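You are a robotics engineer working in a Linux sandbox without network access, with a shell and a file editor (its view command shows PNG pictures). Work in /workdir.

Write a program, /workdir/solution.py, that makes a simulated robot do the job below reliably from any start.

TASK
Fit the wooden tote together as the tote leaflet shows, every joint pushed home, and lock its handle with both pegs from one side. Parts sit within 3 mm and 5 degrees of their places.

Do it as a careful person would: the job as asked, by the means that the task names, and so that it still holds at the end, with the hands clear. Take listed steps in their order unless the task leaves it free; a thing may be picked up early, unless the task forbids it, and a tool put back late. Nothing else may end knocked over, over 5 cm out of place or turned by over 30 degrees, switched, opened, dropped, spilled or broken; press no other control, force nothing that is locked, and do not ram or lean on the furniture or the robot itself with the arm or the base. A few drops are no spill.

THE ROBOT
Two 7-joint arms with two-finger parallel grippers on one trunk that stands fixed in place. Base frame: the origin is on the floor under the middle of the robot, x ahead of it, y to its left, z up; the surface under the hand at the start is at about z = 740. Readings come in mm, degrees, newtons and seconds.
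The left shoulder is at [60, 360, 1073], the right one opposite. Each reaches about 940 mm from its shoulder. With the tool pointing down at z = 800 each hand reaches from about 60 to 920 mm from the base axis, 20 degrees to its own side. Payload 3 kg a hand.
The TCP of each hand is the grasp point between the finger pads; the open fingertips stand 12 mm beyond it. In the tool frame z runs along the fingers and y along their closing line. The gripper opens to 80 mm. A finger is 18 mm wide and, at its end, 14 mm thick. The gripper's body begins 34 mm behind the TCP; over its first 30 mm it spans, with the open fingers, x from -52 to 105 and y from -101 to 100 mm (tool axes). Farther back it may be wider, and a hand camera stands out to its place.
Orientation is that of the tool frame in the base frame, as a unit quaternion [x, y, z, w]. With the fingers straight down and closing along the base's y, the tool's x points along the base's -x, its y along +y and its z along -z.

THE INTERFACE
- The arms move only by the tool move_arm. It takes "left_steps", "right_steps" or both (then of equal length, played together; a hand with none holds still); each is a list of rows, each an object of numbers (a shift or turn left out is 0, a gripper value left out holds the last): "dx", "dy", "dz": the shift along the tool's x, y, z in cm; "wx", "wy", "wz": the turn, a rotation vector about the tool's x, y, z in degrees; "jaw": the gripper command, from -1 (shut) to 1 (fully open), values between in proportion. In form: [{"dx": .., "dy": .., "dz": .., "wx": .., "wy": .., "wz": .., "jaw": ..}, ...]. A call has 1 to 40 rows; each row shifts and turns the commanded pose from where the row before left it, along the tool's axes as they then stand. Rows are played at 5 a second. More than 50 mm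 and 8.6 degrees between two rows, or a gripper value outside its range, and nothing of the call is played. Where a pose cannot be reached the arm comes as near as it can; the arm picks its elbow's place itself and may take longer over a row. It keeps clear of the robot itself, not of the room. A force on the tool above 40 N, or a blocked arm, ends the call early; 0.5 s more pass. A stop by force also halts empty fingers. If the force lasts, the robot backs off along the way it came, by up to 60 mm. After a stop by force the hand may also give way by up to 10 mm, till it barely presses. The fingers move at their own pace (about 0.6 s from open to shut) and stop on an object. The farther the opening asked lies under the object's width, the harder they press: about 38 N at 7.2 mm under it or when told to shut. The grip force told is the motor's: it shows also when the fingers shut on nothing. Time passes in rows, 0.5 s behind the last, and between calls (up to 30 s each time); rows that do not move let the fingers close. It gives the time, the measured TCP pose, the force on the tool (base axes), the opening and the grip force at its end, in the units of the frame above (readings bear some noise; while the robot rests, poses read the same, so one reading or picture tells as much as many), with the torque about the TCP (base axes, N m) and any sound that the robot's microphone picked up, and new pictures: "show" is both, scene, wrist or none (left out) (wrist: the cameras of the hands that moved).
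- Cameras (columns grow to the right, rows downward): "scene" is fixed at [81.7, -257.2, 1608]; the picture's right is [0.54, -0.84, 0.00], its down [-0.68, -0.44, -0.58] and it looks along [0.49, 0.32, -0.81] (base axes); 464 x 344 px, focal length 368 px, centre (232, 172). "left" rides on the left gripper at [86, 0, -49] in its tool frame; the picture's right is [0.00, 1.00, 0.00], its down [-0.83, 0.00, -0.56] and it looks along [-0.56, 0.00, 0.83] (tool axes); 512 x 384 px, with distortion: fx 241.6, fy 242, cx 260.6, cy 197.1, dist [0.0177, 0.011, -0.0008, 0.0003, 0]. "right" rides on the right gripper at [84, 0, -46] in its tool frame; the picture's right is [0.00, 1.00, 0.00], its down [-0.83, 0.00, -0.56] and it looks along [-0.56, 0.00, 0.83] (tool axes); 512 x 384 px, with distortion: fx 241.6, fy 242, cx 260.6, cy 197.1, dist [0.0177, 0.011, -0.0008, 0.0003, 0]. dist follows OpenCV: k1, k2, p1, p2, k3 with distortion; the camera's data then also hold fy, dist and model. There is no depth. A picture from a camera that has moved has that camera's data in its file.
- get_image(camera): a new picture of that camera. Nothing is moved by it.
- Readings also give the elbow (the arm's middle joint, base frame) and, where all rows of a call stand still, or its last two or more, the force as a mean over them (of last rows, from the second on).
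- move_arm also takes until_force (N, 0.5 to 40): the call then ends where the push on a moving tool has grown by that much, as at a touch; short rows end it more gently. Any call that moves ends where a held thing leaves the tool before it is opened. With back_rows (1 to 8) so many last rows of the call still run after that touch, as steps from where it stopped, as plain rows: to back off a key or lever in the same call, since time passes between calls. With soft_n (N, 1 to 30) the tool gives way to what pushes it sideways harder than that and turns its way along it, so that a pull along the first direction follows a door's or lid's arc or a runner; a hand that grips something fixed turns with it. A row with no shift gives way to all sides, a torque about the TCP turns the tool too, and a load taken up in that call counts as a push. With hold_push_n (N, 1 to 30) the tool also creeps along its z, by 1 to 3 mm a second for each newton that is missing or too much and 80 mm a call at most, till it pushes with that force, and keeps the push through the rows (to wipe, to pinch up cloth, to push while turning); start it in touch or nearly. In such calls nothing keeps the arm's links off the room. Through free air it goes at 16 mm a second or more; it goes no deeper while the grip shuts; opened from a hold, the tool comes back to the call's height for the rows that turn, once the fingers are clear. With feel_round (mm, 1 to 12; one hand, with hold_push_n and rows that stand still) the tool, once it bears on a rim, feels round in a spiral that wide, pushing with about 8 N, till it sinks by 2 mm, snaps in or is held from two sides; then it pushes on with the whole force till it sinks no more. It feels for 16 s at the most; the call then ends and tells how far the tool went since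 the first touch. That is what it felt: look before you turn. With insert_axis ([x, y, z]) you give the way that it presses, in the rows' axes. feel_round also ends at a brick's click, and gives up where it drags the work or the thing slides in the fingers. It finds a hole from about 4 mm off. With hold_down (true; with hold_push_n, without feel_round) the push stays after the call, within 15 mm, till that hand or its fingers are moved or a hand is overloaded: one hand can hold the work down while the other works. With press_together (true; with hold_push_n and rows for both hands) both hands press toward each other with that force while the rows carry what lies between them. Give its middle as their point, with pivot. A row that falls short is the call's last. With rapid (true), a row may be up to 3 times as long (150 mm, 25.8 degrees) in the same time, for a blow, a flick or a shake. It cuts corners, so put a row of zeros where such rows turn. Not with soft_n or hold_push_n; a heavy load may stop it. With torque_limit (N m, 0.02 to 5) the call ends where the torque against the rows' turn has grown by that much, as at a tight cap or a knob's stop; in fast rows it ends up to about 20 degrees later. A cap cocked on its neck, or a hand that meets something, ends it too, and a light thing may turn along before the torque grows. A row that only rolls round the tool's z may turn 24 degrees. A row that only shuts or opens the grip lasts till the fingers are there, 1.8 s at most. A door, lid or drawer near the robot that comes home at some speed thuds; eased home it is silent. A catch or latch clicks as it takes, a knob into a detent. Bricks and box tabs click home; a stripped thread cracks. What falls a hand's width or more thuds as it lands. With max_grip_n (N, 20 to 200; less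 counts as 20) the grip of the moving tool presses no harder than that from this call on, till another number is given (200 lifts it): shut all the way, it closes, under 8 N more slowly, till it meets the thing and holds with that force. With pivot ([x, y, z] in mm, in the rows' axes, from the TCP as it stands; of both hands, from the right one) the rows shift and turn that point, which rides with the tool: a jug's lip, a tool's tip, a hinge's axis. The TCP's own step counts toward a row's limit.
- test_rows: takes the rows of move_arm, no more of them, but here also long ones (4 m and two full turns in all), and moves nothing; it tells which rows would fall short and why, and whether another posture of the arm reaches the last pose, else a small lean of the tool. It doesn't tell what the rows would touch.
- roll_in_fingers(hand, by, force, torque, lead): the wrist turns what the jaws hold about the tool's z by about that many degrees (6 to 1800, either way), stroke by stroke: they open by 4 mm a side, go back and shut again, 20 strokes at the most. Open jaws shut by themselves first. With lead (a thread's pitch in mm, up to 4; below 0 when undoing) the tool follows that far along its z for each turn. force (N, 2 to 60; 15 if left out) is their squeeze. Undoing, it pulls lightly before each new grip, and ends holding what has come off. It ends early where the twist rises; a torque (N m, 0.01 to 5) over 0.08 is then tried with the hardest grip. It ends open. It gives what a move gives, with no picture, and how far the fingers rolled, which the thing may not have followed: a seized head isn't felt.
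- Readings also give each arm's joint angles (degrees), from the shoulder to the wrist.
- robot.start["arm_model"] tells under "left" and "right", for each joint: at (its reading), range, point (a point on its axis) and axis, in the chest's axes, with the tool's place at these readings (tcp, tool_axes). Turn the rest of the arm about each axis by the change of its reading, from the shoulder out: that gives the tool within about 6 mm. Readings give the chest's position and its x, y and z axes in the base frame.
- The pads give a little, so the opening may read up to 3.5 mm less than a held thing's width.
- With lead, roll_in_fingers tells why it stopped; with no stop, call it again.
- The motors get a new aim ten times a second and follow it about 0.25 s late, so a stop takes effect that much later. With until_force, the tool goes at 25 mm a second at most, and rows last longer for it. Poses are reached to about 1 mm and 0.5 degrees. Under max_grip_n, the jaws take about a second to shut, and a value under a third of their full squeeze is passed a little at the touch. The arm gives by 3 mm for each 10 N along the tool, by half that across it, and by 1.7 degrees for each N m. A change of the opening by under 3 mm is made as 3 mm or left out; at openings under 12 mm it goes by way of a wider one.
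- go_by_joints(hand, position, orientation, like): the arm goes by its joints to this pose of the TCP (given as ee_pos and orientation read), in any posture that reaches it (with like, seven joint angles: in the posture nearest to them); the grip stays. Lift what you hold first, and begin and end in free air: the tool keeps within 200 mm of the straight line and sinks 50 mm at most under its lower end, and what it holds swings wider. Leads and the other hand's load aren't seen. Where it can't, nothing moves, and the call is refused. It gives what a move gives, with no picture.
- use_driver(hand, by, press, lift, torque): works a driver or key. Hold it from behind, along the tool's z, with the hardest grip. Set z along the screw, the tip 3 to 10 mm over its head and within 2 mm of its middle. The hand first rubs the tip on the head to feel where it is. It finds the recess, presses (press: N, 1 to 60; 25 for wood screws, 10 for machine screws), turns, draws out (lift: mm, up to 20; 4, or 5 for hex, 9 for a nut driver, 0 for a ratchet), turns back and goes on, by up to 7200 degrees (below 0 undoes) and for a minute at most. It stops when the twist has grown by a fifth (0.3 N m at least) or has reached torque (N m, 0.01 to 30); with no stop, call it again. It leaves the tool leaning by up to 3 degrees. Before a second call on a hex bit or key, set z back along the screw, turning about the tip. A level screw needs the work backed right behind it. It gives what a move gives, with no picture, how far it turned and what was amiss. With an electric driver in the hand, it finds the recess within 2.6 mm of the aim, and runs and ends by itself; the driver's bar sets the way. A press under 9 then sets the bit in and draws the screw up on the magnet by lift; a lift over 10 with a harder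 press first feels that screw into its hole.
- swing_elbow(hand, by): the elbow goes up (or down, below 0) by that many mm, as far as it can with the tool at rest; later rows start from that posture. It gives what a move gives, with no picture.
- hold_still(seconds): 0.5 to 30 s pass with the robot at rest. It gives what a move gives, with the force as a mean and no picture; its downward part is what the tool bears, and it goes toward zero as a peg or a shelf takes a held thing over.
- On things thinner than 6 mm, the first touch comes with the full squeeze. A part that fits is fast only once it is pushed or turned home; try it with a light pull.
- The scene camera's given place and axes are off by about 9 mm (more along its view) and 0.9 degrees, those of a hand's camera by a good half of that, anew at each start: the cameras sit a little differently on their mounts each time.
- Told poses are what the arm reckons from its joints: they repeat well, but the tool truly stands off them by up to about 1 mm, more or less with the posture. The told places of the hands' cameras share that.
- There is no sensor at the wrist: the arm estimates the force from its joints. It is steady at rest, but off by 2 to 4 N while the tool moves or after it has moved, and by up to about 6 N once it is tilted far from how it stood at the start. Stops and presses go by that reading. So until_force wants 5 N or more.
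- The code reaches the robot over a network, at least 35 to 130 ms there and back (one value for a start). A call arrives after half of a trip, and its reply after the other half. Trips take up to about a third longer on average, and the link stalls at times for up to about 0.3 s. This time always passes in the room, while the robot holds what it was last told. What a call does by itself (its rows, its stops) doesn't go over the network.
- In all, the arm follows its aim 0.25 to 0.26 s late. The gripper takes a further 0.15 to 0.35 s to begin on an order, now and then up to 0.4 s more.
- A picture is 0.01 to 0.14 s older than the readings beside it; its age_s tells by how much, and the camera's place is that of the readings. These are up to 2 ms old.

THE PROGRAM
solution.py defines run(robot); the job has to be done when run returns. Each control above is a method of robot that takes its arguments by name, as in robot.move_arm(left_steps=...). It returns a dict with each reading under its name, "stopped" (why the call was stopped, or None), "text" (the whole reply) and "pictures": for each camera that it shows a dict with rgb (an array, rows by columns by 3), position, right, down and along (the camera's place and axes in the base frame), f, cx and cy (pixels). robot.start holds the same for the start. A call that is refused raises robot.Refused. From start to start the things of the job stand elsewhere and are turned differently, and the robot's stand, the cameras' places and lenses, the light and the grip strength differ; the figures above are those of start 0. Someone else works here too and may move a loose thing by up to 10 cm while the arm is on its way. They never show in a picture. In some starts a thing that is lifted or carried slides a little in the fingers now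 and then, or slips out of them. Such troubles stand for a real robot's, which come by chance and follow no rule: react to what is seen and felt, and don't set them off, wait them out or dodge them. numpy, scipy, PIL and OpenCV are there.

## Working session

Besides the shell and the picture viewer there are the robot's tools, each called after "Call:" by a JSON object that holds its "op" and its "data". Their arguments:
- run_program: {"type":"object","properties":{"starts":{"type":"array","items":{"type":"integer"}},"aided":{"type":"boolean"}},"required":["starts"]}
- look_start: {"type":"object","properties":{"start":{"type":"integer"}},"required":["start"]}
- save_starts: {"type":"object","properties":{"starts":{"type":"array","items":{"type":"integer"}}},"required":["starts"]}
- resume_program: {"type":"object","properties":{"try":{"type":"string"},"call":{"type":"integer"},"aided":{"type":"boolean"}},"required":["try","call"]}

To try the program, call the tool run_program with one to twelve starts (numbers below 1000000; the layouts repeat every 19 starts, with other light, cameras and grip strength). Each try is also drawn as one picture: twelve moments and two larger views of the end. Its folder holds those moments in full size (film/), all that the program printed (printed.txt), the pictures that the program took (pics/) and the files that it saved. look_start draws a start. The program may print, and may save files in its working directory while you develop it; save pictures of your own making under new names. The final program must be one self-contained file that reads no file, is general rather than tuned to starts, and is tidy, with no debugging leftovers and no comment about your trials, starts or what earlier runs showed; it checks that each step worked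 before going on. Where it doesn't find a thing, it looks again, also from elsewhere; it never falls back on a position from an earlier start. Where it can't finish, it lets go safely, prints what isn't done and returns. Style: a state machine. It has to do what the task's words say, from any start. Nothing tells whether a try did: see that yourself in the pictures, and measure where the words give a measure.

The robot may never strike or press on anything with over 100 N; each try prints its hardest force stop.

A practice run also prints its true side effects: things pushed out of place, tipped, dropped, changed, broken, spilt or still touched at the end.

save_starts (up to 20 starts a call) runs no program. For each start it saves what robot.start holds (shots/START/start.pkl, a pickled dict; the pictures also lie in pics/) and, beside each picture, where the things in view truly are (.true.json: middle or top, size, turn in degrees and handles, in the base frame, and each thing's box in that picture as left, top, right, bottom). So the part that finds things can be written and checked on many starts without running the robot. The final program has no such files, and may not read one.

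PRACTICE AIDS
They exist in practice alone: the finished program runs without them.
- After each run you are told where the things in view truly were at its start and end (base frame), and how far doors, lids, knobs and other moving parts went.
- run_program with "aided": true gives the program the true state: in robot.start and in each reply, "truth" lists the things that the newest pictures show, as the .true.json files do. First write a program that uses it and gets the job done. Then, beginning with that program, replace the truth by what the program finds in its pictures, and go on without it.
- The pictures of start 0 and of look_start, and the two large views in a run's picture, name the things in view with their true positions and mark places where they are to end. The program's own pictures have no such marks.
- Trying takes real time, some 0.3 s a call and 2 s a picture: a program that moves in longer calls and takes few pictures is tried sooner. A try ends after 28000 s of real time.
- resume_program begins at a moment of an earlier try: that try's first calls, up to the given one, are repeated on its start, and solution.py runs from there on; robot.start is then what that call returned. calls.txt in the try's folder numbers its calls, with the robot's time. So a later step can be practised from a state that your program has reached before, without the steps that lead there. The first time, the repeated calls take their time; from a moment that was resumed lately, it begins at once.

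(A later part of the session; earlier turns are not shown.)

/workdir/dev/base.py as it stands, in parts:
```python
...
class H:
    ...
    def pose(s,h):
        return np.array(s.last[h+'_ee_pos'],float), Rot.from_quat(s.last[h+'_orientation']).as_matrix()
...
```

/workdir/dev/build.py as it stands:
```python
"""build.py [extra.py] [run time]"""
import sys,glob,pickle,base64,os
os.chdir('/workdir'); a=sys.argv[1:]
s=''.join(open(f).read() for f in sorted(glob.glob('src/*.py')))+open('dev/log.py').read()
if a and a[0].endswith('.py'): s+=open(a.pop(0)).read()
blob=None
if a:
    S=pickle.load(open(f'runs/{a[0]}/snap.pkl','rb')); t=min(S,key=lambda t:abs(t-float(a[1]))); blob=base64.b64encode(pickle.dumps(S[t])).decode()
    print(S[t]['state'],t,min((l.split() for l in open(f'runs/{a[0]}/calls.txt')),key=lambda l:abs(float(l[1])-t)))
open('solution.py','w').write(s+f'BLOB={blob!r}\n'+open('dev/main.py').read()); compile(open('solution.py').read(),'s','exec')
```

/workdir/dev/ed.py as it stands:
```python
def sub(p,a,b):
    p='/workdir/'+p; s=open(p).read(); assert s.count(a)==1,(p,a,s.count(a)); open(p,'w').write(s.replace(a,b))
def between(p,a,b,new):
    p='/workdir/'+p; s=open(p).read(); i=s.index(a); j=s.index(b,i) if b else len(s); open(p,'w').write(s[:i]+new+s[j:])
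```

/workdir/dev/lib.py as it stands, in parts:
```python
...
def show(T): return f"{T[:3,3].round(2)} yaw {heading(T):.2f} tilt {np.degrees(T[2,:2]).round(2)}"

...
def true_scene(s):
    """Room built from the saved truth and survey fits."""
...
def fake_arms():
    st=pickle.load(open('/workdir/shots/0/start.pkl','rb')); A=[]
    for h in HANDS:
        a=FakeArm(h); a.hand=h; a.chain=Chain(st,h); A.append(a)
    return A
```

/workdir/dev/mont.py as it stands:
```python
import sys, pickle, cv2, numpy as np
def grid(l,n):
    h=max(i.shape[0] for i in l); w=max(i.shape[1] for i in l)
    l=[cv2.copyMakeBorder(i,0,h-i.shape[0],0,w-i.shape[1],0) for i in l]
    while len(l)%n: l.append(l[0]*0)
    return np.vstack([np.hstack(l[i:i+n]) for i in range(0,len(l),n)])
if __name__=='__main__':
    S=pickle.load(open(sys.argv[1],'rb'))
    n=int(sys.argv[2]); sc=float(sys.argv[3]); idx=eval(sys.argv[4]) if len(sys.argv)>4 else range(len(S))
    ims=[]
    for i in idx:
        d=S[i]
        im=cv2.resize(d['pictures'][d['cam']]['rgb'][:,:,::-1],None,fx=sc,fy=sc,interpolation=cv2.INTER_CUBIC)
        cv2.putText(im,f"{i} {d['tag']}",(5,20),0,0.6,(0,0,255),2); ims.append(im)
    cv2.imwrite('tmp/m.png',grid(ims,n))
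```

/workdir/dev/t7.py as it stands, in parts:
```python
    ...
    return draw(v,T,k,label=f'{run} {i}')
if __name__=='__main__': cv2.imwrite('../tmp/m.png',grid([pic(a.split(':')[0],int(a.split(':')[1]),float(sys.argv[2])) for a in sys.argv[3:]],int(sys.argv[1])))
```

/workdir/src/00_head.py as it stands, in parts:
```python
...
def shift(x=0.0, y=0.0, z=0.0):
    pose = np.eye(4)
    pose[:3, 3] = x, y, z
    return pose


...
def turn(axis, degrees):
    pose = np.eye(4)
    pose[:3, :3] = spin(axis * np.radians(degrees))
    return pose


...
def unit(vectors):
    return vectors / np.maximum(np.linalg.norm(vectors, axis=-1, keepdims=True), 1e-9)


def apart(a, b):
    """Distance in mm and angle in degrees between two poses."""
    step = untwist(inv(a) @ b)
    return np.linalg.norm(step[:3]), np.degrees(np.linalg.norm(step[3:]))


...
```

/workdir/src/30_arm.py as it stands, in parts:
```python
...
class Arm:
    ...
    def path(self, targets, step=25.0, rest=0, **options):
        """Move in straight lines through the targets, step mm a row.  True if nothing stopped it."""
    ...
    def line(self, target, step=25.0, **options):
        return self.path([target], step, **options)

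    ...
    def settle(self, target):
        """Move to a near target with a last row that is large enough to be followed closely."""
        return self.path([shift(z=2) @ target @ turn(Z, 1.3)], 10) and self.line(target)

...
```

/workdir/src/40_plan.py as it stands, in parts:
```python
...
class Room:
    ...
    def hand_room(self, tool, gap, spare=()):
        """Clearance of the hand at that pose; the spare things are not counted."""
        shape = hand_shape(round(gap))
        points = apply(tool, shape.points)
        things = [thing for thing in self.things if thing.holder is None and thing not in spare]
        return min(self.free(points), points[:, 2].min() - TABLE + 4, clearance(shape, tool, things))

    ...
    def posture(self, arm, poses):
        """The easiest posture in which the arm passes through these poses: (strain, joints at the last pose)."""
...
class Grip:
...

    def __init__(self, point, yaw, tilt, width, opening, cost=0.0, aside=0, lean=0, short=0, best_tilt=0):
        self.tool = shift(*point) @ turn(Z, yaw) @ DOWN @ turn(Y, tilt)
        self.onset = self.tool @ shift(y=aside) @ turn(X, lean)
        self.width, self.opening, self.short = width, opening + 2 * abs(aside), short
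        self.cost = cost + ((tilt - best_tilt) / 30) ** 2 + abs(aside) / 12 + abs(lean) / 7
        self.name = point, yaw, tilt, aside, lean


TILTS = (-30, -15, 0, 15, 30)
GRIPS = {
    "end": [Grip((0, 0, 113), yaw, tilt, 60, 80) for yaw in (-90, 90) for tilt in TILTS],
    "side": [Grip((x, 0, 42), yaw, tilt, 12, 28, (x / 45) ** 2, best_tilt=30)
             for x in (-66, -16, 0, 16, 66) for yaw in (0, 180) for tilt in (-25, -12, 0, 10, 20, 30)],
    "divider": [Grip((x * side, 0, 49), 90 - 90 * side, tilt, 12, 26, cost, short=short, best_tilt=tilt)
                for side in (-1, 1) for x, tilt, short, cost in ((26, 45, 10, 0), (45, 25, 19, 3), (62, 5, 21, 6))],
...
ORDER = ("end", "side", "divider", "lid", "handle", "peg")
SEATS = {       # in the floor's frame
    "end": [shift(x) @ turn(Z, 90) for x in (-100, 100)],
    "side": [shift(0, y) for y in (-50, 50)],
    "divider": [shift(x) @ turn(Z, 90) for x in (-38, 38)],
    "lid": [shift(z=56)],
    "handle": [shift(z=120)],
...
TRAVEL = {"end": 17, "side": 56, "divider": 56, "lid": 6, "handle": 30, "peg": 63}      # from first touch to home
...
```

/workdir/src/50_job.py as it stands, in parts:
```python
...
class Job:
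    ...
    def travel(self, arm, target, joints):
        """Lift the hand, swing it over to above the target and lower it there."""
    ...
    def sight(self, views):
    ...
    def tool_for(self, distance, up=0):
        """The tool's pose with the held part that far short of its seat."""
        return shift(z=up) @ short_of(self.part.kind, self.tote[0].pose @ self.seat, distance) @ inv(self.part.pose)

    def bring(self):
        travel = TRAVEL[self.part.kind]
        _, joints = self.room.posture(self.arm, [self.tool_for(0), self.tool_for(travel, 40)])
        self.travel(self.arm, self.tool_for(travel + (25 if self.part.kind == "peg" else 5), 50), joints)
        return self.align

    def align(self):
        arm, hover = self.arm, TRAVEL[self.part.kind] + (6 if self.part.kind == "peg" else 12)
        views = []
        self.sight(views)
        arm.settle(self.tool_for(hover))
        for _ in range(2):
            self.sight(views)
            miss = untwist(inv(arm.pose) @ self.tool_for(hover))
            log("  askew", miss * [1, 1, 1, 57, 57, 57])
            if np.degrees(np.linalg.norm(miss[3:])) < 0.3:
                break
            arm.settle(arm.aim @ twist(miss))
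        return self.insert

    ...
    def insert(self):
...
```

```bash
cd /workdir && cat > tmp/p.py <<'E'
import sys; sys.path.insert(0,'dev')
from ed import *
sub('src/40_plan.py',', short=0, best_tilt=0):',', short=0):')
sub('src/40_plan.py','cost + ((tilt - best_tilt) / 30) ** 2','cost + (tilt / 35) ** 2')
sub('src/40_plan.py','''12, 28, (x / 45) ** 2, best_tilt=30)
             for x in (-66, -16, 0, 16, 66) for yaw in (0, 180) for tilt in (-25, -12, 0, 10, 20, 30)],''','''12, 28, (x / 45) ** 2) for x in (-66, -16, 0, 16, 66) for yaw in (0, 180) for tilt in TILTS],''')
sub('src/40_plan.py',', best_tilt=tilt)',')')
sub('src/50_job.py','''        self.travel(self.arm, self.tool_for(travel + (25 if self.part.kind == "peg" else 5), 50), joints)
''','''        self.travel(self.arm, self.overlook(), joints)
''')
sub('src/50_job.py','''    def bring(self):''','''    def overlook(self):
        """A pose above the seat from which the camera looks down on the nearer joint."""
        kind = self.part.kind
        tool = self.tool_for(TRAVEL[kind] + (10 if kind == "peg" else 5), 50)
        return shift(*unit(tool[:3, 0] * (1, 1, 0)) * (40 if kind in ("side", "handle") else 0)) @ tool

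    def bring(self):''')
sub('src/50_job.py','''        self.sight(views)
        arm.settle(self.tool_for(hover))''','''        if apart(arm.aim, self.overlook())[0] > 5:
            arm.path([self.tool_for(hover, 43), self.overlook()])
        self.sight(views)
        arm.path([self.tool_for(hover, 43), shift(z=2) @ self.tool_for(hover) @ turn(Z, 1.3)], 15)
        arm.line(self.tool_for(hover))''')
E
python tmp/p.py; python dev/build.py; cd dev; cat > t8.py <<'E'
from lib import *
A=fake_arms()
def prep(s,upto):
    r=true_scene(s); floor=r.things[0]
    for k in ORDER[:ORDER.index(upto)]:
        for p,x in zip([t for t in r.things if t.kind==k],SEATS[k]): p.pose=floor.pose@x
    return r,floor
if __name__=='__main__':
  for s,k in ((3,'divider'),(13,'divider'),(16,'divider'),(15,'lid'),(15,'side'),(14,'handle'),(1,'peg'),(14,'peg'),(17,'peg')):
    r,floor=prep(s,k); print(s,k,'floor',show(floor.pose),r.wall,r.leaflet)
    for p in [t for t in r.things if t.kind==k]:
        print('  part',show(p.pose))
        G=GRIPS[k]; rooms=[r.hand_room(p.pose@g.onset,g.opening,[p]) for g in G]
        for i in np.argsort(rooms)[::-1][:6 if k=='divider' else 2]:
            g=G[i]; print('     ',g.name,round(rooms[i],1),[round(r.posture(a,[shift(z=u)@p.pose@g.onset for u in (0,90)])[0],1) for a in A],
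                 [[round(r.posture(a,[shift(z=u)@floor.pose@x@turn(Z,f)@g.tool for u in (0,90)])[0],1) for a in A] for x in SEATS[k][:2] for f in (0,180)])
E
python t8.py | sed 's/np.float64//g'
```

```text
3 divider floor [594. 193. 758.] yaw -85.00 tilt [0. 0.] 650.0 847.0
  part [674. 444. 760.] yaw 11.00 tilt [0. 0.]
      ((62, 0, 49), 0, 5, 0, 0) 9.8 [(0.0), inf] [[(0.0), inf], [(0.0), (0.0)], [(0.0), inf], [(0.0), (0.0)]]
      ((-62, 0, 49), 180, 5, 0, 0) 9.8 [(0.0), inf] [[(0.0), (0.0)], [(0.0), inf], [(0.0), (0.0)], [(0.0), inf]]
      ((45, 0, 49), 0, 25, 0, 0) 8.3 [(0.0), inf] [[(0.0), inf], [(0.9), (0.2)], [(0.0), inf], [(0.8), (0.2)]]
      ((-45, 0, 49), 180, 25, 0, 0) 8.1 [(0.1), inf] [[(0.9), (0.2)], [(0.0), inf], [(0.8), (0.2)], [(0.0), inf]]
      ((26, 0, 49), 0, 45, 0, 0) 2.9 [inf, inf] [[(0.0), inf], [(2.5), (0.7)], [(0.0), inf], [(2.1), (0.9)]]
      ((-26, 0, 49), 180, 45, 0, 0) 2.9 [inf, inf] [[(2.5), (0.7)], [(0.0), inf], [(2.1), (0.9)], [(0.0), inf]]
  part [683. 394. 760.] yaw 11.00 tilt [0. 0.]
      ((62, 0, 49), 0, 5, 0, 0) 9.8 [(0.0), inf] [[(0.0), inf], [(0.0), (0.0)], [(0.0), inf], [(0.0), (0.0)]]
      ((45, 0, 49), 0, 25, 0, 0) 8.1 [(0.0), inf] [[(0.0), inf], [(0.9), (0.2)], [(0.0), inf], [(0.8), (0.2)]]
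      ((26, 0, 49), 0, 45, 0, 0) 2.9 [inf, inf] [[(0.0), inf], [(2.5), (0.7)], [(0.0), inf], [(2.1), (0.9)]]
      ((-62, 0, 49), 180, 5, 0, 0) -9.4 [(0.0), inf] [[(0.0), (0.0)], [(0.0), inf], [(0.0), (0.0)], [(0.0), inf]]
      ((-45, 0, 49), 180, 25, 0, 0) -13.0 [(1.6), inf] [[(0.9), (0.2)], [(0.0), inf], [(0.8), (0.2)], [(0.0), inf]]
      ((-26, 0, 49), 180, 45, 0, 0) -18.9 [inf, inf] [[(2.5), (0.7)], [(0.0), inf], [(2.1), (0.9)], [(0.0), inf]]
13 divider floor [529. 172. 758.] yaw -146.00 tilt [0. 0.] 650.0 847.0
  part [678. 436. 760.] yaw 18.00 tilt [0. 0.]
      ((62, 0, 49), 0, 5, 0, 0) 9.3 [(0.0), inf] [[(0.0), (0.0)], [inf, (0.0)], [(0.0), (0.0)], [inf, (0.0)]]
      ((-62, 0, 49), 180, 5, 0, 0) 9.3 [(0.0), inf] [[inf, (0.0)], [(0.0), (0.0)], [inf, (0.0)], [(0.0), (0.0)]]
      ((45, 0, 49), 0, 25, 0, 0) 8.0 [(0.0), inf] [[(0.0), (0.1)], [(0.9), (1.6)], [(0.0), (0.2)], [(1.3), (0.1)]]
      ((-45, 0, 49), 180, 25, 0, 0) 7.8 [(1.6), inf] [[(0.9), (1.6)], [(0.0), (0.1)], [(1.3), (0.1)], [(0.0), (0.2)]]
      ((26, 0, 49), 0, 45, 0, 0) 2.9 [inf, inf] [[(0.0), (0.4)], [(1.6), inf], [(0.0), (0.5)], [(2.0), (0.2)]]
      ((-26, 0, 49), 180, 45, 0, 0) 2.9 [(3.0), inf] [[(1.6), inf], [(0.0), (0.4)], [(2.0), (0.2)], [(0.0), (0.5)]]
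  part [693. 388. 760.] yaw 18.00 tilt [0. 0.]
      ((-62, 0, 49), 180, 5, 0, 0) 9.3 [(0.0), inf] [[inf, (0.0)], [(0.0), (0.0)], [inf, (0.0)], [(0.0), (0.0)]]
      ((62, 0, 49), 0, 5, 0, 0) 9.3 [(0.0), inf] [[(0.0), (0.0)], [inf, (0.0)], [(0.0), (0.0)], [inf, (0.0)]]
      ((45, 0, 49), 0, 25, 0, 0) 7.8 [(0.0), inf] [[(0.0), (0.1)], [(0.9), (1.6)], [(0.0), (0.2)], [(1.3), (0.1)]]
      ((-45, 0, 49), 180, 25, 0, 0) 5.0 [(0.7), inf] [[(0.9), (1.6)], [(0.0), (0.1)], [(1.3), (0.1)], [(0.0), (0.2)]]
      ((26, 0, 49), 0, 45, 0, 0) 2.9 [inf, inf] [[(0.0), (0.4)], [(1.6), inf], [(0.0), (0.5)], [(2.0), (0.2)]]
      ((-26, 0, 49), 180, 45, 0, 0) 2.0 [(2.4), inf] [[(1.6), inf], [(0.0), (0.4)], [(2.0), (0.2)], [(0.0), (0.5)]]
16 divider floor [530. 275. 758.] yaw 6.00 tilt [0. 0.] 700.0 897.0
  part [650. 487. 760.] yaw 31.00 tilt [0. 0.]
      ((62, 0, 49), 0, 5, 0, 0) 9.2 [(0.0), inf] [[(0.0), inf], [(0.0), inf], [(0.0), inf], [(0.0), inf]]
      ((-62, 0, 49), 180, 5, 0, 0) 9.2 [(0.0), inf] [[(0.0), inf], [(0.0), inf], [(0.0), inf], [(0.0), inf]]
      ((-45, 0, 49), 180, 25, 0, 0) 7.9 [(0.9), inf] [[(0.1), (1.1)], [(0.5), inf], [(0.1), (1.1)], [(0.3), inf]]
      ((45, 0, 49), 0, 25, 0, 0) 7.8 [(0.0), inf] [[(0.5), inf], [(0.1), (1.1)], [(0.3), inf], [(0.1), (1.1)]]
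      ((26, 0, 49), 0, 45, 0, 0) 2.9 [(2.0), inf] [[(0.7), inf], [(0.2), (0.8)], [(0.6), inf], [(0.2), (0.6)]]
      ((-26, 0, 49), 180, 45, 0, 0) 2.9 [(2.3), inf] [[(0.2), (0.8)], [(0.7), inf], [(0.2), (0.6)], [(0.6), inf]]
  part [676. 444. 760.] yaw 31.00 tilt [0. 0.]
      ((62, 0, 49), 0, 5, 0, 0) 9.2 [(0.0), inf] [[(0.0), inf], [(0.0), inf], [(0.0), inf], [(0.0), inf]]
      ((45, 0, 49), 0, 25, 0, 0) 7.9 [(0.0), inf] [[(0.5), inf], [(0.1), (1.1)], [(0.3), inf], [(0.1), (1.1)]]
      ((26, 0, 49), 0, 45, 0, 0) 2.9 [inf, inf] [[(0.7), inf], [(0.2), (0.8)], [(0.6), inf], [(0.2), (0.6)]]
      ((-62, 0, 49), 180, 5, 0, 0) -1.4 [(0.0), inf] [[(0.0), inf], [(0.0), inf], [(0.0), inf], [(0.0), inf]]
      ((-26, 0, 49), 180, 45, 0, 0) -12.4 [(2.0), inf] [[(0.2), (0.8)], [(0.7), inf], [(0.2), (0.6)], [(0.6), inf]]
      ((-45, 0, 49), 180, 25, 0, 0) -12.9 [(0.7), inf] [[(0.1), (1.1)], [(0.5), inf], [(0.1), (1.1)], [(0.3), inf]]
15 lid floor [700. 171. 758.] yaw -90.00 tilt [0. 0.] 650.0 897.0
  part [832. 240. 746.] yaw 90.00 tilt [0. 0.]
      ((0, 0, 22), 270, 15, 0, 0) 5.9 [inf, inf] [[(0.0), (1.9)], [(0.0), inf]]
      ((0, 0, 22), 300, 0, 0, 0) 2.0 [(0.7), inf] [[(0.0), inf], [(0.0), inf]]
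15 side floor [700. 171. 758.] yaw -90.00 tilt [0. 0.] 650.0 897.0
  part [ 705. -154.  760.] yaw -93.00 tilt [0. 0.]
      ((66, 0, 42), 0, 0, 0, 0) 7.8 [inf, (0.6)] [[(0.0), (5.2)], [(0.1), inf], [(0.0), inf], [(0.0), inf]]
      ((66, 0, 42), 180, 0, 0, 0) 7.8 [inf, (0.0)] [[(0.7), (0.0)], [(0.0), inf], [(0.7), inf], [(0.0), inf]]
  part [ 757. -156.  760.] yaw -93.00 tilt [0. 0.]
      ((66, 0, 42), 0, 0, 0, 0) 7.8 [inf, (0.4)] [[(0.0), (5.2)], [(0.1), inf], [(0.0), inf], [(0.0), inf]]
      ((66, 0, 42), 180, 0, 0, 0) 7.8 [inf, (0.0)] [[(0.7), (0.0)], [(0.0), inf], [(0.7), inf], [(0.0), inf]]
14 handle floor [528.  81. 758.] yaw 147.00 tilt [0. 0.] 600.0 847.0
  part [815. -31. 755.] yaw -92.00 tilt [0. 0.]
      ((70, 0, 7), 180, 0, 14, 10) -9.0 [inf, (0.0)] [[(0.0), (0.0)], [(0.0), (0.0)]]
      ((70, 0, 7), 0, 0, -14, -10) -9.0 [inf, (0.7)] [[(0.0), (0.0)], [(0.0), (0.0)]]
1 peg floor [518. 209. 758.] yaw 64.00 tilt [0. 0.] 750.0 847.0
  part [454.01   4.84 760.  ] yaw -2.00 tilt [0. 0.]
      ((-13, 0, 0), 180, 30, 0, 0) 1.0 [(1.3), (1.1)] [[(2.8), (0.2)], [(0.0), (0.1)], [(1.9), inf], [(0.0), inf]]
      ((-13, 0, 0), 0, -30, 0, 0) 1.0 [inf, inf] [[(2.8), (1.1)], [(0.0), (0.1)], [(1.3), inf], [(0.3), inf]]
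  part [452.01 -43.16 760.  ] yaw -2.00 tilt [0. 0.]
      ((-13, 0, 0), 180, 15, 0, 0) 3.0 [(0.3), (0.5)] [[(0.4), (0.1)], [(0.0), (0.0)], [inf, inf], [(0.0), inf]]
      ((-13, 0, 0), 180, 0, 0, 0) 3.0 [(0.0), (0.0)] [[(0.0), (0.0)], [(0.0), (0.0)], [(2.2), inf], [(0.0), inf]]
14 peg floor [528.  81. 758.] yaw 147.00 tilt [0. 0.] 600.0 847.0
  part [ 515.87 -119.93  760.  ] yaw -33.00 tilt [0. 0.]
      ((-13, 0, 0), 180, 15, 0, 0) 2.1 [(0.0), (0.3)] [[(0.1), (3.2)], [(0.1), (0.0)], [(0.1), (0.0)], [(0.1), (0.0)]]
      ((-13, 0, 0), 180, 0, 0, 0) 2.1 [(0.0), (0.0)] [[(0.0), (1.0)], [(0.0), (0.0)], [(0.0), (0.0)], [(0.0), (0.0)]]
  part [ 488.87 -160.93  760.  ] yaw -33.00 tilt [0. 0.]
      ((-13, 0, 0), 180, -15, 0, 0) 4.1 [(0.0), (0.1)] [[(0.1), (0.6)], [(0.6), (0.0)], [(0.1), (0.0)], [(3.9), (0.0)]]
      ((-13, 0, 0), 180, 0, 0, 0) 4.1 [(0.0), (0.0)] [[(0.0), (1.0)], [(0.0), (0.0)], [(0.0), (0.0)], [(0.0), (0.0)]]
17 peg floor [527. 167. 758.] yaw 97.00 tilt [0. 0.] 650.0 847.0
  part [443.43 -38.64 760.  ] yaw -31.00 tilt [0. 0.]
      ((-13, 0, 0), 0, -30, 0, 0) -6.7 [(2.6), inf] [[(1.4), (0.5)], [(0.0), (0.0)], [inf, (0.2)], [(0.0), inf]]
      ((-13, 0, 0), 180, 30, 0, 0) -6.7 [(2.4), (0.6)] [[(0.7), (0.5)], [(0.0), (0.0)], [(1.5), (0.2)], [(0.0), inf]]
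  part [418.43 -80.64 760.  ] yaw -31.00 tilt [0. 0.]
      ((-13, 0, 0), 180, -15, 0, 0) 3.9 [(0.0), (0.1)] [[(0.0), (0.0)], [(0.1), (0.1)], [(0.0), (1.2)], [(0.1), (0.0)]]
      ((-13, 0, 0), 180, 0, 0, 0) 3.9 [(0.0), (0.0)] [[(0.0), (0.0)], [(0.0), (0.0)], [(0.0), (0.0)], [(0.0), (0.0)]]
```

Call:
{"op": "run_program", "data": {"starts": [0,2,4,6,7,9,10,11], "aided": true}}

```text
start 0: the program ran to its end; ended at 485 s after 326 calls; force stops 0; side effects: tote handle is still touched; picture: runs/019_start0/film.png
truly, at the start (base frame, mm): tote floor middle [545.0, 138.0, 749.0], turned -162.0 degrees; tote end middle [641.0, 558.0, 819.0], turned -26.0 degrees; tote side middle [651.0, -138.0, 788.0], turned -87.0 degrees; tote divider middle [595.0, 465.0, 788.0], turned -26.0 degrees; locking peg middle [466.0, -100.0, 760.0], turned 88.0 degrees; tote end middle [618.0, 511.0, 819.0], turned -26.0 degrees; tote side middle [703.0, -136.0, 788.0], turned -87.0 degrees; tote divider middle [572.0, 420.0, 788.0], turned -26.0 degrees; locking peg middle [465.0, -149.0, 760.0], turned 88.0 degrees; tote lid middle [759.0, 242.0, 756.0], turned 6.0 degrees; tote handle middle [776.0, -18.0, 755.0], turned 90.0 degrees; wing nut middle [559.0, -380.0, 752.0], turned 110.0 degrees; round spacer middle [632.0, -385.0, 750.0], turned 90.0 degrees; round spacer middle [702.0, -385.0, 750.0], turned 90.0 degrees; short board stand middle [677.0, -137.0, 758.0], turned 3.0 degrees; wing nut middle [559.0, -455.0, 752.0], turned 110.0 degrees
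truly, at the end (base frame, mm): tote floor middle [546.0, 139.0, 749.0], turned -161.0 degrees; tote end middle [642.0, 171.0, 817.0], turned 109.0 degrees; tote side middle [562.0, 91.0, 786.0], turned -161.0 degrees; tote divider middle [582.0, 151.0, 786.0], turned -71.0 degrees; locking peg middle [466.0, -100.0, 760.0], turned 88.0 degrees; tote end middle [452.0, 107.0, 817.0], turned -71.0 degrees; tote side middle [530.0, 186.0, 786.0], turned -161.0 degrees; tote divider middle [510.0, 126.0, 786.0], turned -71.0 degrees; locking peg middle [465.0, -149.0, 760.0], turned 88.0 degrees; tote lid middle [547.0, 138.0, 824.0], turned -161.0 degrees; tote handle middle [548.0, 139.0, 878.0], turned -161.0 degrees; peg rest middle [468.0, -125.0, 750.0], turned -92.0 degrees; short board stand middle [677.0, -137.0, 758.0], turned 3.0 degrees; long board stand middle [607.0, 490.0, 758.0], turned -116.0 degrees; tote leaflet middle [945.0, 178.0, 873.0], turned -92.0 degrees

start 2: the program ran to its end; ended at 451 s after 300 calls; force stops 0; side effects: tote handle is still touched; picture: runs/019_start2/film.png
truly, at the start (base frame, mm): tote floor middle [440.0, 216.0, 749.0], turned 27.0 degrees; tote end middle [607.0, 651.0, 819.0], turned -21.0 degrees; tote side middle [644.0, -5.0, 788.0], turned -88.0 degrees; tote divider middle [570.0, 554.0, 788.0], turned -21.0 degrees; locking peg middle [496.0, 10.0, 760.0], turned 74.0 degrees; tote end middle [589.0, 603.0, 819.0], turned -21.0 degrees; tote side middle [696.0, -4.0, 788.0], turned -88.0 degrees; tote divider middle [552.0, 508.0, 788.0], turned -21.0 degrees; locking peg middle [482.0, -37.0, 760.0], turned 74.0 degrees; tote lid middle [736.0, 364.0, 756.0], turned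 -28.0 degrees; tote handle middle [761.0, 24.0, 755.0], turned -93.0 degrees; wing nut middle [559.0, -280.0, 752.0], turned 110.0 degrees; round spacer middle [632.0, -285.0, 750.0], turned 90.0 degrees; round spacer middle [702.0, -285.0, 750.0], turned 90.0 degrees; peg rest middle [492.0, -15.0, 750.0], turned -106.0 degrees; wing nut middle [559.0, -355.0, 752.0], turned 110.0 degrees
truly, at the end (base frame, mm): tote floor middle [440.0, 216.0, 749.0], turned 27.0 degrees; tote end middle [351.0, 170.0, 817.0], turned 117.0 degrees; tote side middle [462.0, 172.0, 786.0], turned 27.0 degrees; tote divider middle [406.0, 199.0, 786.0], turned -63.0 degrees; locking peg middle [496.0, 10.0, 760.0], turned 74.0 degrees; tote end middle [528.0, 262.0, 817.0], turned 117.0 degrees; tote side middle [417.0, 261.0, 786.0], turned -153.0 degrees; tote divider middle [474.0, 234.0, 786.0], turned -63.0 degrees; locking peg middle [482.0, -37.0, 760.0], turned 74.0 degrees; tote lid middle [439.0, 216.0, 825.0], turned 27.0 degrees; tote handle middle [404.0, 197.0, 962.0], turned 28.0 degrees; peg rest middle [492.0, -15.0, 750.0], turned -106.0 degrees; short board stand middle [670.0, -4.0, 758.0], turned 2.0 degrees

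start 4: the program ran to its end; ended at 445 s after 301 calls; force stops 0; side effects: tote handle is still touched; picture: runs/019_start4/film.png
truly, at the start (base frame, mm): tote floor middle [561.0, 33.0, 749.0], turned -47.0 degrees; tote end middle [586.0, 491.0, 819.0], turned 0.0 degrees; tote side middle [650.0, -221.0, 788.0], turned -91.0 degrees; tote divider middle [586.0, 387.0, 788.0], turned 0.0 degrees; locking peg middle [555.0, -185.0, 760.0], turned 79.0 degrees; tote end middle [586.0, 439.0, 819.0], turned 0.0 degrees; tote side middle [702.0, -222.0, 788.0], turned -91.0 degrees; tote divider middle [585.0, 337.0, 788.0], turned 0.0 degrees; locking peg middle [546.0, -233.0, 760.0], turned 79.0 degrees; tote lid middle [742.0, 276.0, 756.0], turned -13.0 degrees; tote handle middle [798.0, -22.0, 755.0], turned -88.0 degrees; wing nut middle [559.0, -430.0, 752.0], turned 110.0 degrees; round spacer middle [632.0, -435.0, 750.0], turned 90.0 degrees; peg rest middle [554.0, -210.0, 750.0], turned -101.0 degrees; wing nut middle [559.0, -505.0, 752.0], turned 110.0 degrees; short board stand middle [676.0, -222.0, 758.0], turned -1.0 degrees
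truly, at the end (base frame, mm): tote floor middle [559.0, 32.0, 749.0], turned -47.0 degrees; tote end middle [627.0, -41.0, 817.0], turned -137.0 degrees; tote side middle [522.0, -2.0, 786.0], turned 133.0 degrees; tote divider middle [532.0, 60.0, 786.0], turned 43.0 degrees; locking peg middle [555.0, -185.0, 760.0], turned 79.0 degrees; tote end middle [490.0, 105.0, 817.0], turned -137.0 degrees; tote side middle [595.0, 66.0, 786.0], turned -47.0 degrees; tote divider middle [584.0, 5.0, 786.0], turned 43.0 degrees; locking peg middle [546.0, -233.0, 760.0], turned 79.0 degrees; tote lid middle [558.0, 32.0, 825.0], turned 133.0 degrees; tote handle middle [582.0, 5.0, 965.0], turned -47.0 degrees; peg rest middle [554.0, -210.0, 750.0], turned -101.0 degrees; short board stand middle [676.0, -222.0, 758.0], turned -1.0 degrees; tote leaflet middle [944.0, 130.0, 873.0], turned -90.0 degrees

start 6: the program ran to its end; ended at 496 s after 339 calls; force stops 16, the hardest at 46 N; side effects: none; picture: runs/019_start6/film.png
truly, at the start (base frame, mm): tote floor middle [584.0, 42.0, 749.0], turned 123.0 degrees; tote end middle [582.0, 455.0, 819.0], turned 0.0 degrees; tote side middle [668.0, -197.0, 788.0], turned -86.0 degrees; tote divider middle [582.0, 351.0, 788.0], turned 0.0 degrees; locking peg middle [498.0, -183.0, 760.0], turned 103.0 degrees; tote end middle [582.0, 403.0, 819.0], turned 0.0 degrees; tote side middle [720.0, -194.0, 788.0], turned -86.0 degrees; tote divider middle [583.0, 301.0, 788.0], turned 0.0 degrees; locking peg middle [510.0, -231.0, 760.0], turned 103.0 degrees; tote lid middle [779.0, 177.0, 756.0], turned 2.0 degrees; tote handle middle [790.0, -91.0, 755.0], turned -91.0 degrees; long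 board stand middle [582.0, 378.0, 758.0], turned -90.0 degrees; peg rest middle [507.0, -207.0, 750.0], turned -77.0 degrees; tote leaflet middle [941.0, 110.0, 873.0], turned -90.0 degrees; wing nut middle [559.0, -430.0, 752.0], turned 110.0 degrees; wing nut middle [559.0, -505.0, 752.0], turned 110.0 degrees
truly, at the end (base frame, mm): tote floor middle [584.0, 42.0, 749.0], turned 123.0 degrees; tote end middle [638.0, -42.0, 817.0], turned 33.0 degrees; tote side middle [542.0, 13.0, 786.0], turned 123.0 degrees; tote divider middle [604.0, 9.0, 786.0], turned 33.0 degrees; locking peg middle [498.0, -183.0, 760.0], turned 103.0 degrees; tote end middle [528.0, 125.0, 817.0], turned 33.0 degrees; tote side middle [625.0, 68.0, 786.0], turned 123.0 degrees; tote divider middle [562.0, 73.0, 786.0], turned 33.0 degrees; locking peg middle [510.0, -231.0, 760.0], turned 103.0 degrees; tote lid middle [583.0, 41.0, 824.0], turned -57.0 degrees; tote handle middle [804.0, -89.0, 755.0], turned -87.0 degrees; short board stand middle [694.0, -196.0, 758.0], turned 4.0 degrees; tote leaflet middle [941.0, 110.0, 873.0], turned -90.0 degrees; peg rest middle [507.0, -207.0, 750.0], turned -77.0 degrees

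start 7: the program ran to its end; ended at 506 s after 358 calls; force stops 1, the hardest at 41 N; side effects: tote handle is still touched; picture: runs/019_start7/film.png
truly, at the start (base frame, mm): tote floor middle [499.0, 98.0, 749.0], turned -66.0 degrees; tote end middle [600.0, 444.0, 819.0], turned -33.0 degrees; tote side middle [655.0, -191.0, 788.0], turned -83.0 degrees; tote divider middle [544.0, 356.0, 788.0], turned -33.0 degrees; locking peg middle [467.0, -143.0, 760.0], turned 81.0 degrees; tote end middle [572.0, 400.0, 819.0], turned -33.0 degrees; tote side middle [707.0, -185.0, 788.0], turned -83.0 degrees; tote divider middle [517.0, 314.0, 788.0], turned -33.0 degrees; locking peg middle [460.0, -191.0, 760.0], turned 81.0 degrees; tote lid middle [745.0, 122.0, 756.0], turned 60.0 degrees; tote handle middle [789.0, -90.0, 755.0], turned -90.0 degrees; long board stand middle [558.0, 379.0, 758.0], turned -123.0 degrees; peg rest middle [466.0, -167.0, 750.0], turned -99.0 degrees; short board stand middle [681.0, -188.0, 758.0], turned 7.0 degrees; wing nut middle [559.0, -480.0, 752.0], turned 110.0 degrees; round spacer middle [632.0, -485.0, 750.0], turned 90.0 degrees
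truly, at the end (base frame, mm): tote floor middle [498.0, 98.0, 749.0], turned -66.0 degrees; tote end middle [539.0, 8.0, 817.0], turned -156.0 degrees; tote side middle [544.0, 119.0, 786.0], turned -66.0 degrees; tote divider middle [513.0, 64.0, 786.0], turned 24.0 degrees; locking peg middle [467.0, -143.0, 760.0], turned 81.0 degrees; tote end middle [457.0, 190.0, 817.0], turned 24.0 degrees; tote side middle [453.0, 78.0, 786.0], turned 114.0 degrees; tote divider middle [483.0, 133.0, 786.0], turned 24.0 degrees; locking peg middle [460.0, -191.0, 760.0], turned 81.0 degrees; tote lid middle [498.0, 98.0, 824.0], turned 114.0 degrees; tote handle middle [497.0, 102.0, 895.0], turned -66.0 degrees; peg rest middle [466.0, -167.0, 750.0], turned -99.0 degrees; long board stand middle [558.0, 379.0, 758.0], turned -123.0 degrees; short board stand middle [681.0, -188.0, 758.0], turned 7.0 degrees; tote leaflet middle [940.0, 15.0, 873.0], turned -90.0 degrees

start 9: the program ran to its end; ended at 95 s after 66 calls; force stops 0; side effects: none; picture: runs/019_start9/film.png
truly, at the start (base frame, mm): tote floor middle [495.0, 185.0, 749.0], turned -5.0 degrees; tote end middle [639.0, 511.0, 819.0], turned 5.0 degrees; tote side middle [641.0, -120.0, 788.0], turned -90.0 degrees; tote divider middle [647.0, 408.0, 788.0], turned 5.0 degrees; locking peg middle [515.0, -43.0, 760.0], turned 70.0 degrees; tote end middle [643.0, 460.0, 819.0], turned 5.0 degrees; tote side middle [693.0, -120.0, 788.0], turned -90.0 degrees; tote divider middle [652.0, 358.0, 788.0], turned 5.0 degrees; locking peg middle [498.0, -89.0, 760.0], turned 70.0 degrees; tote lid middle [757.0, 163.0, 756.0], turned -33.0 degrees; tote handle middle [784.0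, -69.0, 755.0], turned 100.0 degrees; round spacer middle [632.0, -385.0, 750.0], turned 90.0 degrees; short board stand middle [667.0, -120.0, 758.0], turned 0.0 degrees; wing nut middle [559.0, -380.0, 752.0], turned 110.0 degrees; round spacer middle [702.0, -385.0, 750.0], turned 90.0 degrees; round spacer middle [632.0, -455.0, 750.0], turned 90.0 degrees
truly, at the end (base frame, mm): tote floor middle [495.0, 186.0, 749.0], turned -5.0 degrees; tote end middle [595.0, 178.0, 817.0], turned -95.0 degrees; tote side middle [641.0, -120.0, 788.0], turned -90.0 degrees; tote divider middle [647.0, 408.0, 788.0], turned 5.0 degrees; locking peg middle [515.0, -43.0, 760.0], turned 70.0 degrees; tote end middle [645.0, 460.0, 819.0], turned 5.0 degrees; tote side middle [693.0, -120.0, 788.0], turned -90.0 degrees; tote divider middle [652.0, 358.0, 788.0], turned 5.0 degrees; locking peg middle [498.0, -89.0, 760.0], turned 70.0 degrees; tote lid middle [757.0, 163.0, 756.0], turned -33.0 degrees; tote handle middle [784.0, -69.0, 755.0], turned 100.0 degrees; long board stand middle [645.0, 435.0, 758.0], turned -85.0 degrees; tote leaflet middle [945.0, 183.0, 873.0], turned -91.0 degrees; wing nut middle [559.0, -455.0, 752.0], turned 110.0 degrees; wing nut middle [559.0, -380.0, 752.0], turned 110.0 degrees

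start 10: the program ran to its end; ended at 435 s after 293 calls; force stops 0; side effects: tote handle is still touched; picture: runs/019_start10/film.png
truly, at the start (base frame, mm): tote floor middle [455.0, 156.0, 749.0], turned 11.0 degrees; tote end middle [587.0, 451.0, 819.0], turned -26.0 degrees; tote side middle [645.0, -103.0, 788.0], turned -90.0 degrees; tote divider middle [542.0, 358.0, 788.0], turned -26.0 degrees; locking peg middle [565.0, -55.0, 760.0], turned 68.0 degrees; tote end middle [565.0, 404.0, 819.0], turned -26.0 degrees; tote side middle [697.0, -102.0, 788.0], turned -90.0 degrees; tote divider middle [520.0, 313.0, 788.0], turned -26.0 degrees; locking peg middle [546.0, -101.0, 760.0], turned 68.0 degrees; tote lid middle [776.0, 339.0, 756.0], turned 10.0 degrees; tote handle middle [757.0, 54.0, 755.0], turned -93.0 degrees; wing nut middle [559.0, -330.0, 752.0], turned 110.0 degrees; round spacer middle [632.0, -335.0, 750.0], turned 90.0 degrees; long board stand middle [554.0, 382.0, 758.0], turned -116.0 degrees; wing nut middle [559.0, -405.0, 752.0], turned 110.0 degrees; peg rest middle [558.0, -79.0, 750.0], turned -112.0 degrees
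truly, at the end (base frame, mm): tote floor middle [454.0, 158.0, 749.0], turned 11.0 degrees; tote end middle [356.0, 139.0, 817.0], turned -79.0 degrees; tote side middle [464.0, 109.0, 786.0], turned 11.0 degrees; tote divider middle [417.0, 151.0, 786.0], turned -79.0 degrees; locking peg middle [565.0, -55.0, 760.0], turned 68.0 degrees; tote end middle [552.0, 178.0, 817.0], turned 101.0 degrees; tote side middle [444.0, 207.0, 786.0], turned 11.0 degrees; tote divider middle [491.0, 165.0, 786.0], turned 101.0 degrees; locking peg middle [546.0, -101.0, 760.0], turned 68.0 degrees; tote lid middle [453.0, 158.0, 824.0], turned 11.0 degrees; tote handle middle [494.0, 165.0, 962.0], turned -169.0 degrees; long board stand middle [554.0, 382.0, 758.0], turned -116.0 degrees; peg rest middle [558.0, -79.0, 750.0], turned -112.0 degrees; short board stand middle [671.0, -102.0, 758.0], turned 0.0 degrees; wing nut middle [559.0, -405.0, 752.0], turned 110.0 degrees

start 11: the program ran to its end; ended at 245 s after 168 calls; force stops 0; side effects: none; picture: runs/019_start11/film.png
truly, at the start (base frame, mm): tote floor middle [624.0, 83.0, 749.0], turned -89.0 degrees; tote end middle [609.0, 436.0, 819.0], turned 26.0 degrees; tote side middle [700.0, -224.0, 788.0], turned -112.0 degrees; tote divider middle [654.0, 343.0, 788.0], turned 26.0 degrees; locking peg middle [519.0, -197.0, 760.0], turned 97.0 degrees; tote end middle [631.0, 389.0, 819.0], turned 26.0 degrees; tote side middle [748.0, -243.0, 788.0], turned -112.0 degrees; tote divider middle [676.0, 298.0, 788.0], turned 26.0 degrees; locking peg middle [525.0, -246.0, 760.0], turned 97.0 degrees; tote lid middle [774.0, 142.0, 756.0], turned -17.0 degrees; tote handle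 middle [444.0, 66.0, 755.0], turned -70.0 degrees; peg rest middle [525.0, -221.0, 750.0], turned -83.0 degrees; long board stand middle [642.0, 367.0, 758.0], turned -64.0 degrees; wing nut middle [559.0, -480.0, 752.0], turned 110.0 degrees; round spacer middle [632.0, -485.0, 750.0], turned 90.0 degrees; wing nut middle [559.0, -555.0, 752.0], turned 110.0 degrees
truly, at the end (base frame, mm): tote floor middle [624.0, 83.0, 749.0], turned -89.0 degrees; tote end middle [621.0, 183.0, 817.0], turned 1.0 degrees; tote side middle [674.0, 85.0, 786.0], turned -89.0 degrees; tote divider middle [665.0, 348.0, 786.0], turned 26.0 degrees; locking peg middle [519.0, -197.0, 760.0], turned 97.0 degrees; tote end middle [626.0, -17.0, 817.0], turned 1.0 degrees; tote side middle [574.0, 82.0, 786.0], turned -89.0 degrees; tote divider middle [676.0, 298.0, 788.0], turned 26.0 degrees; locking peg middle [525.0, -246.0, 760.0], turned 97.0 degrees; tote lid middle [774.0, 142.0, 756.0], turned -17.0 degrees; tote handle middle [444.0, 66.0, 755.0], turned -70.0 degrees; long board stand middle [642.0, 367.0, 758.0], turned -64.0 degrees; tote leaflet middle [952.0, 74.0, 873.0], turned -90.0 degrees
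```

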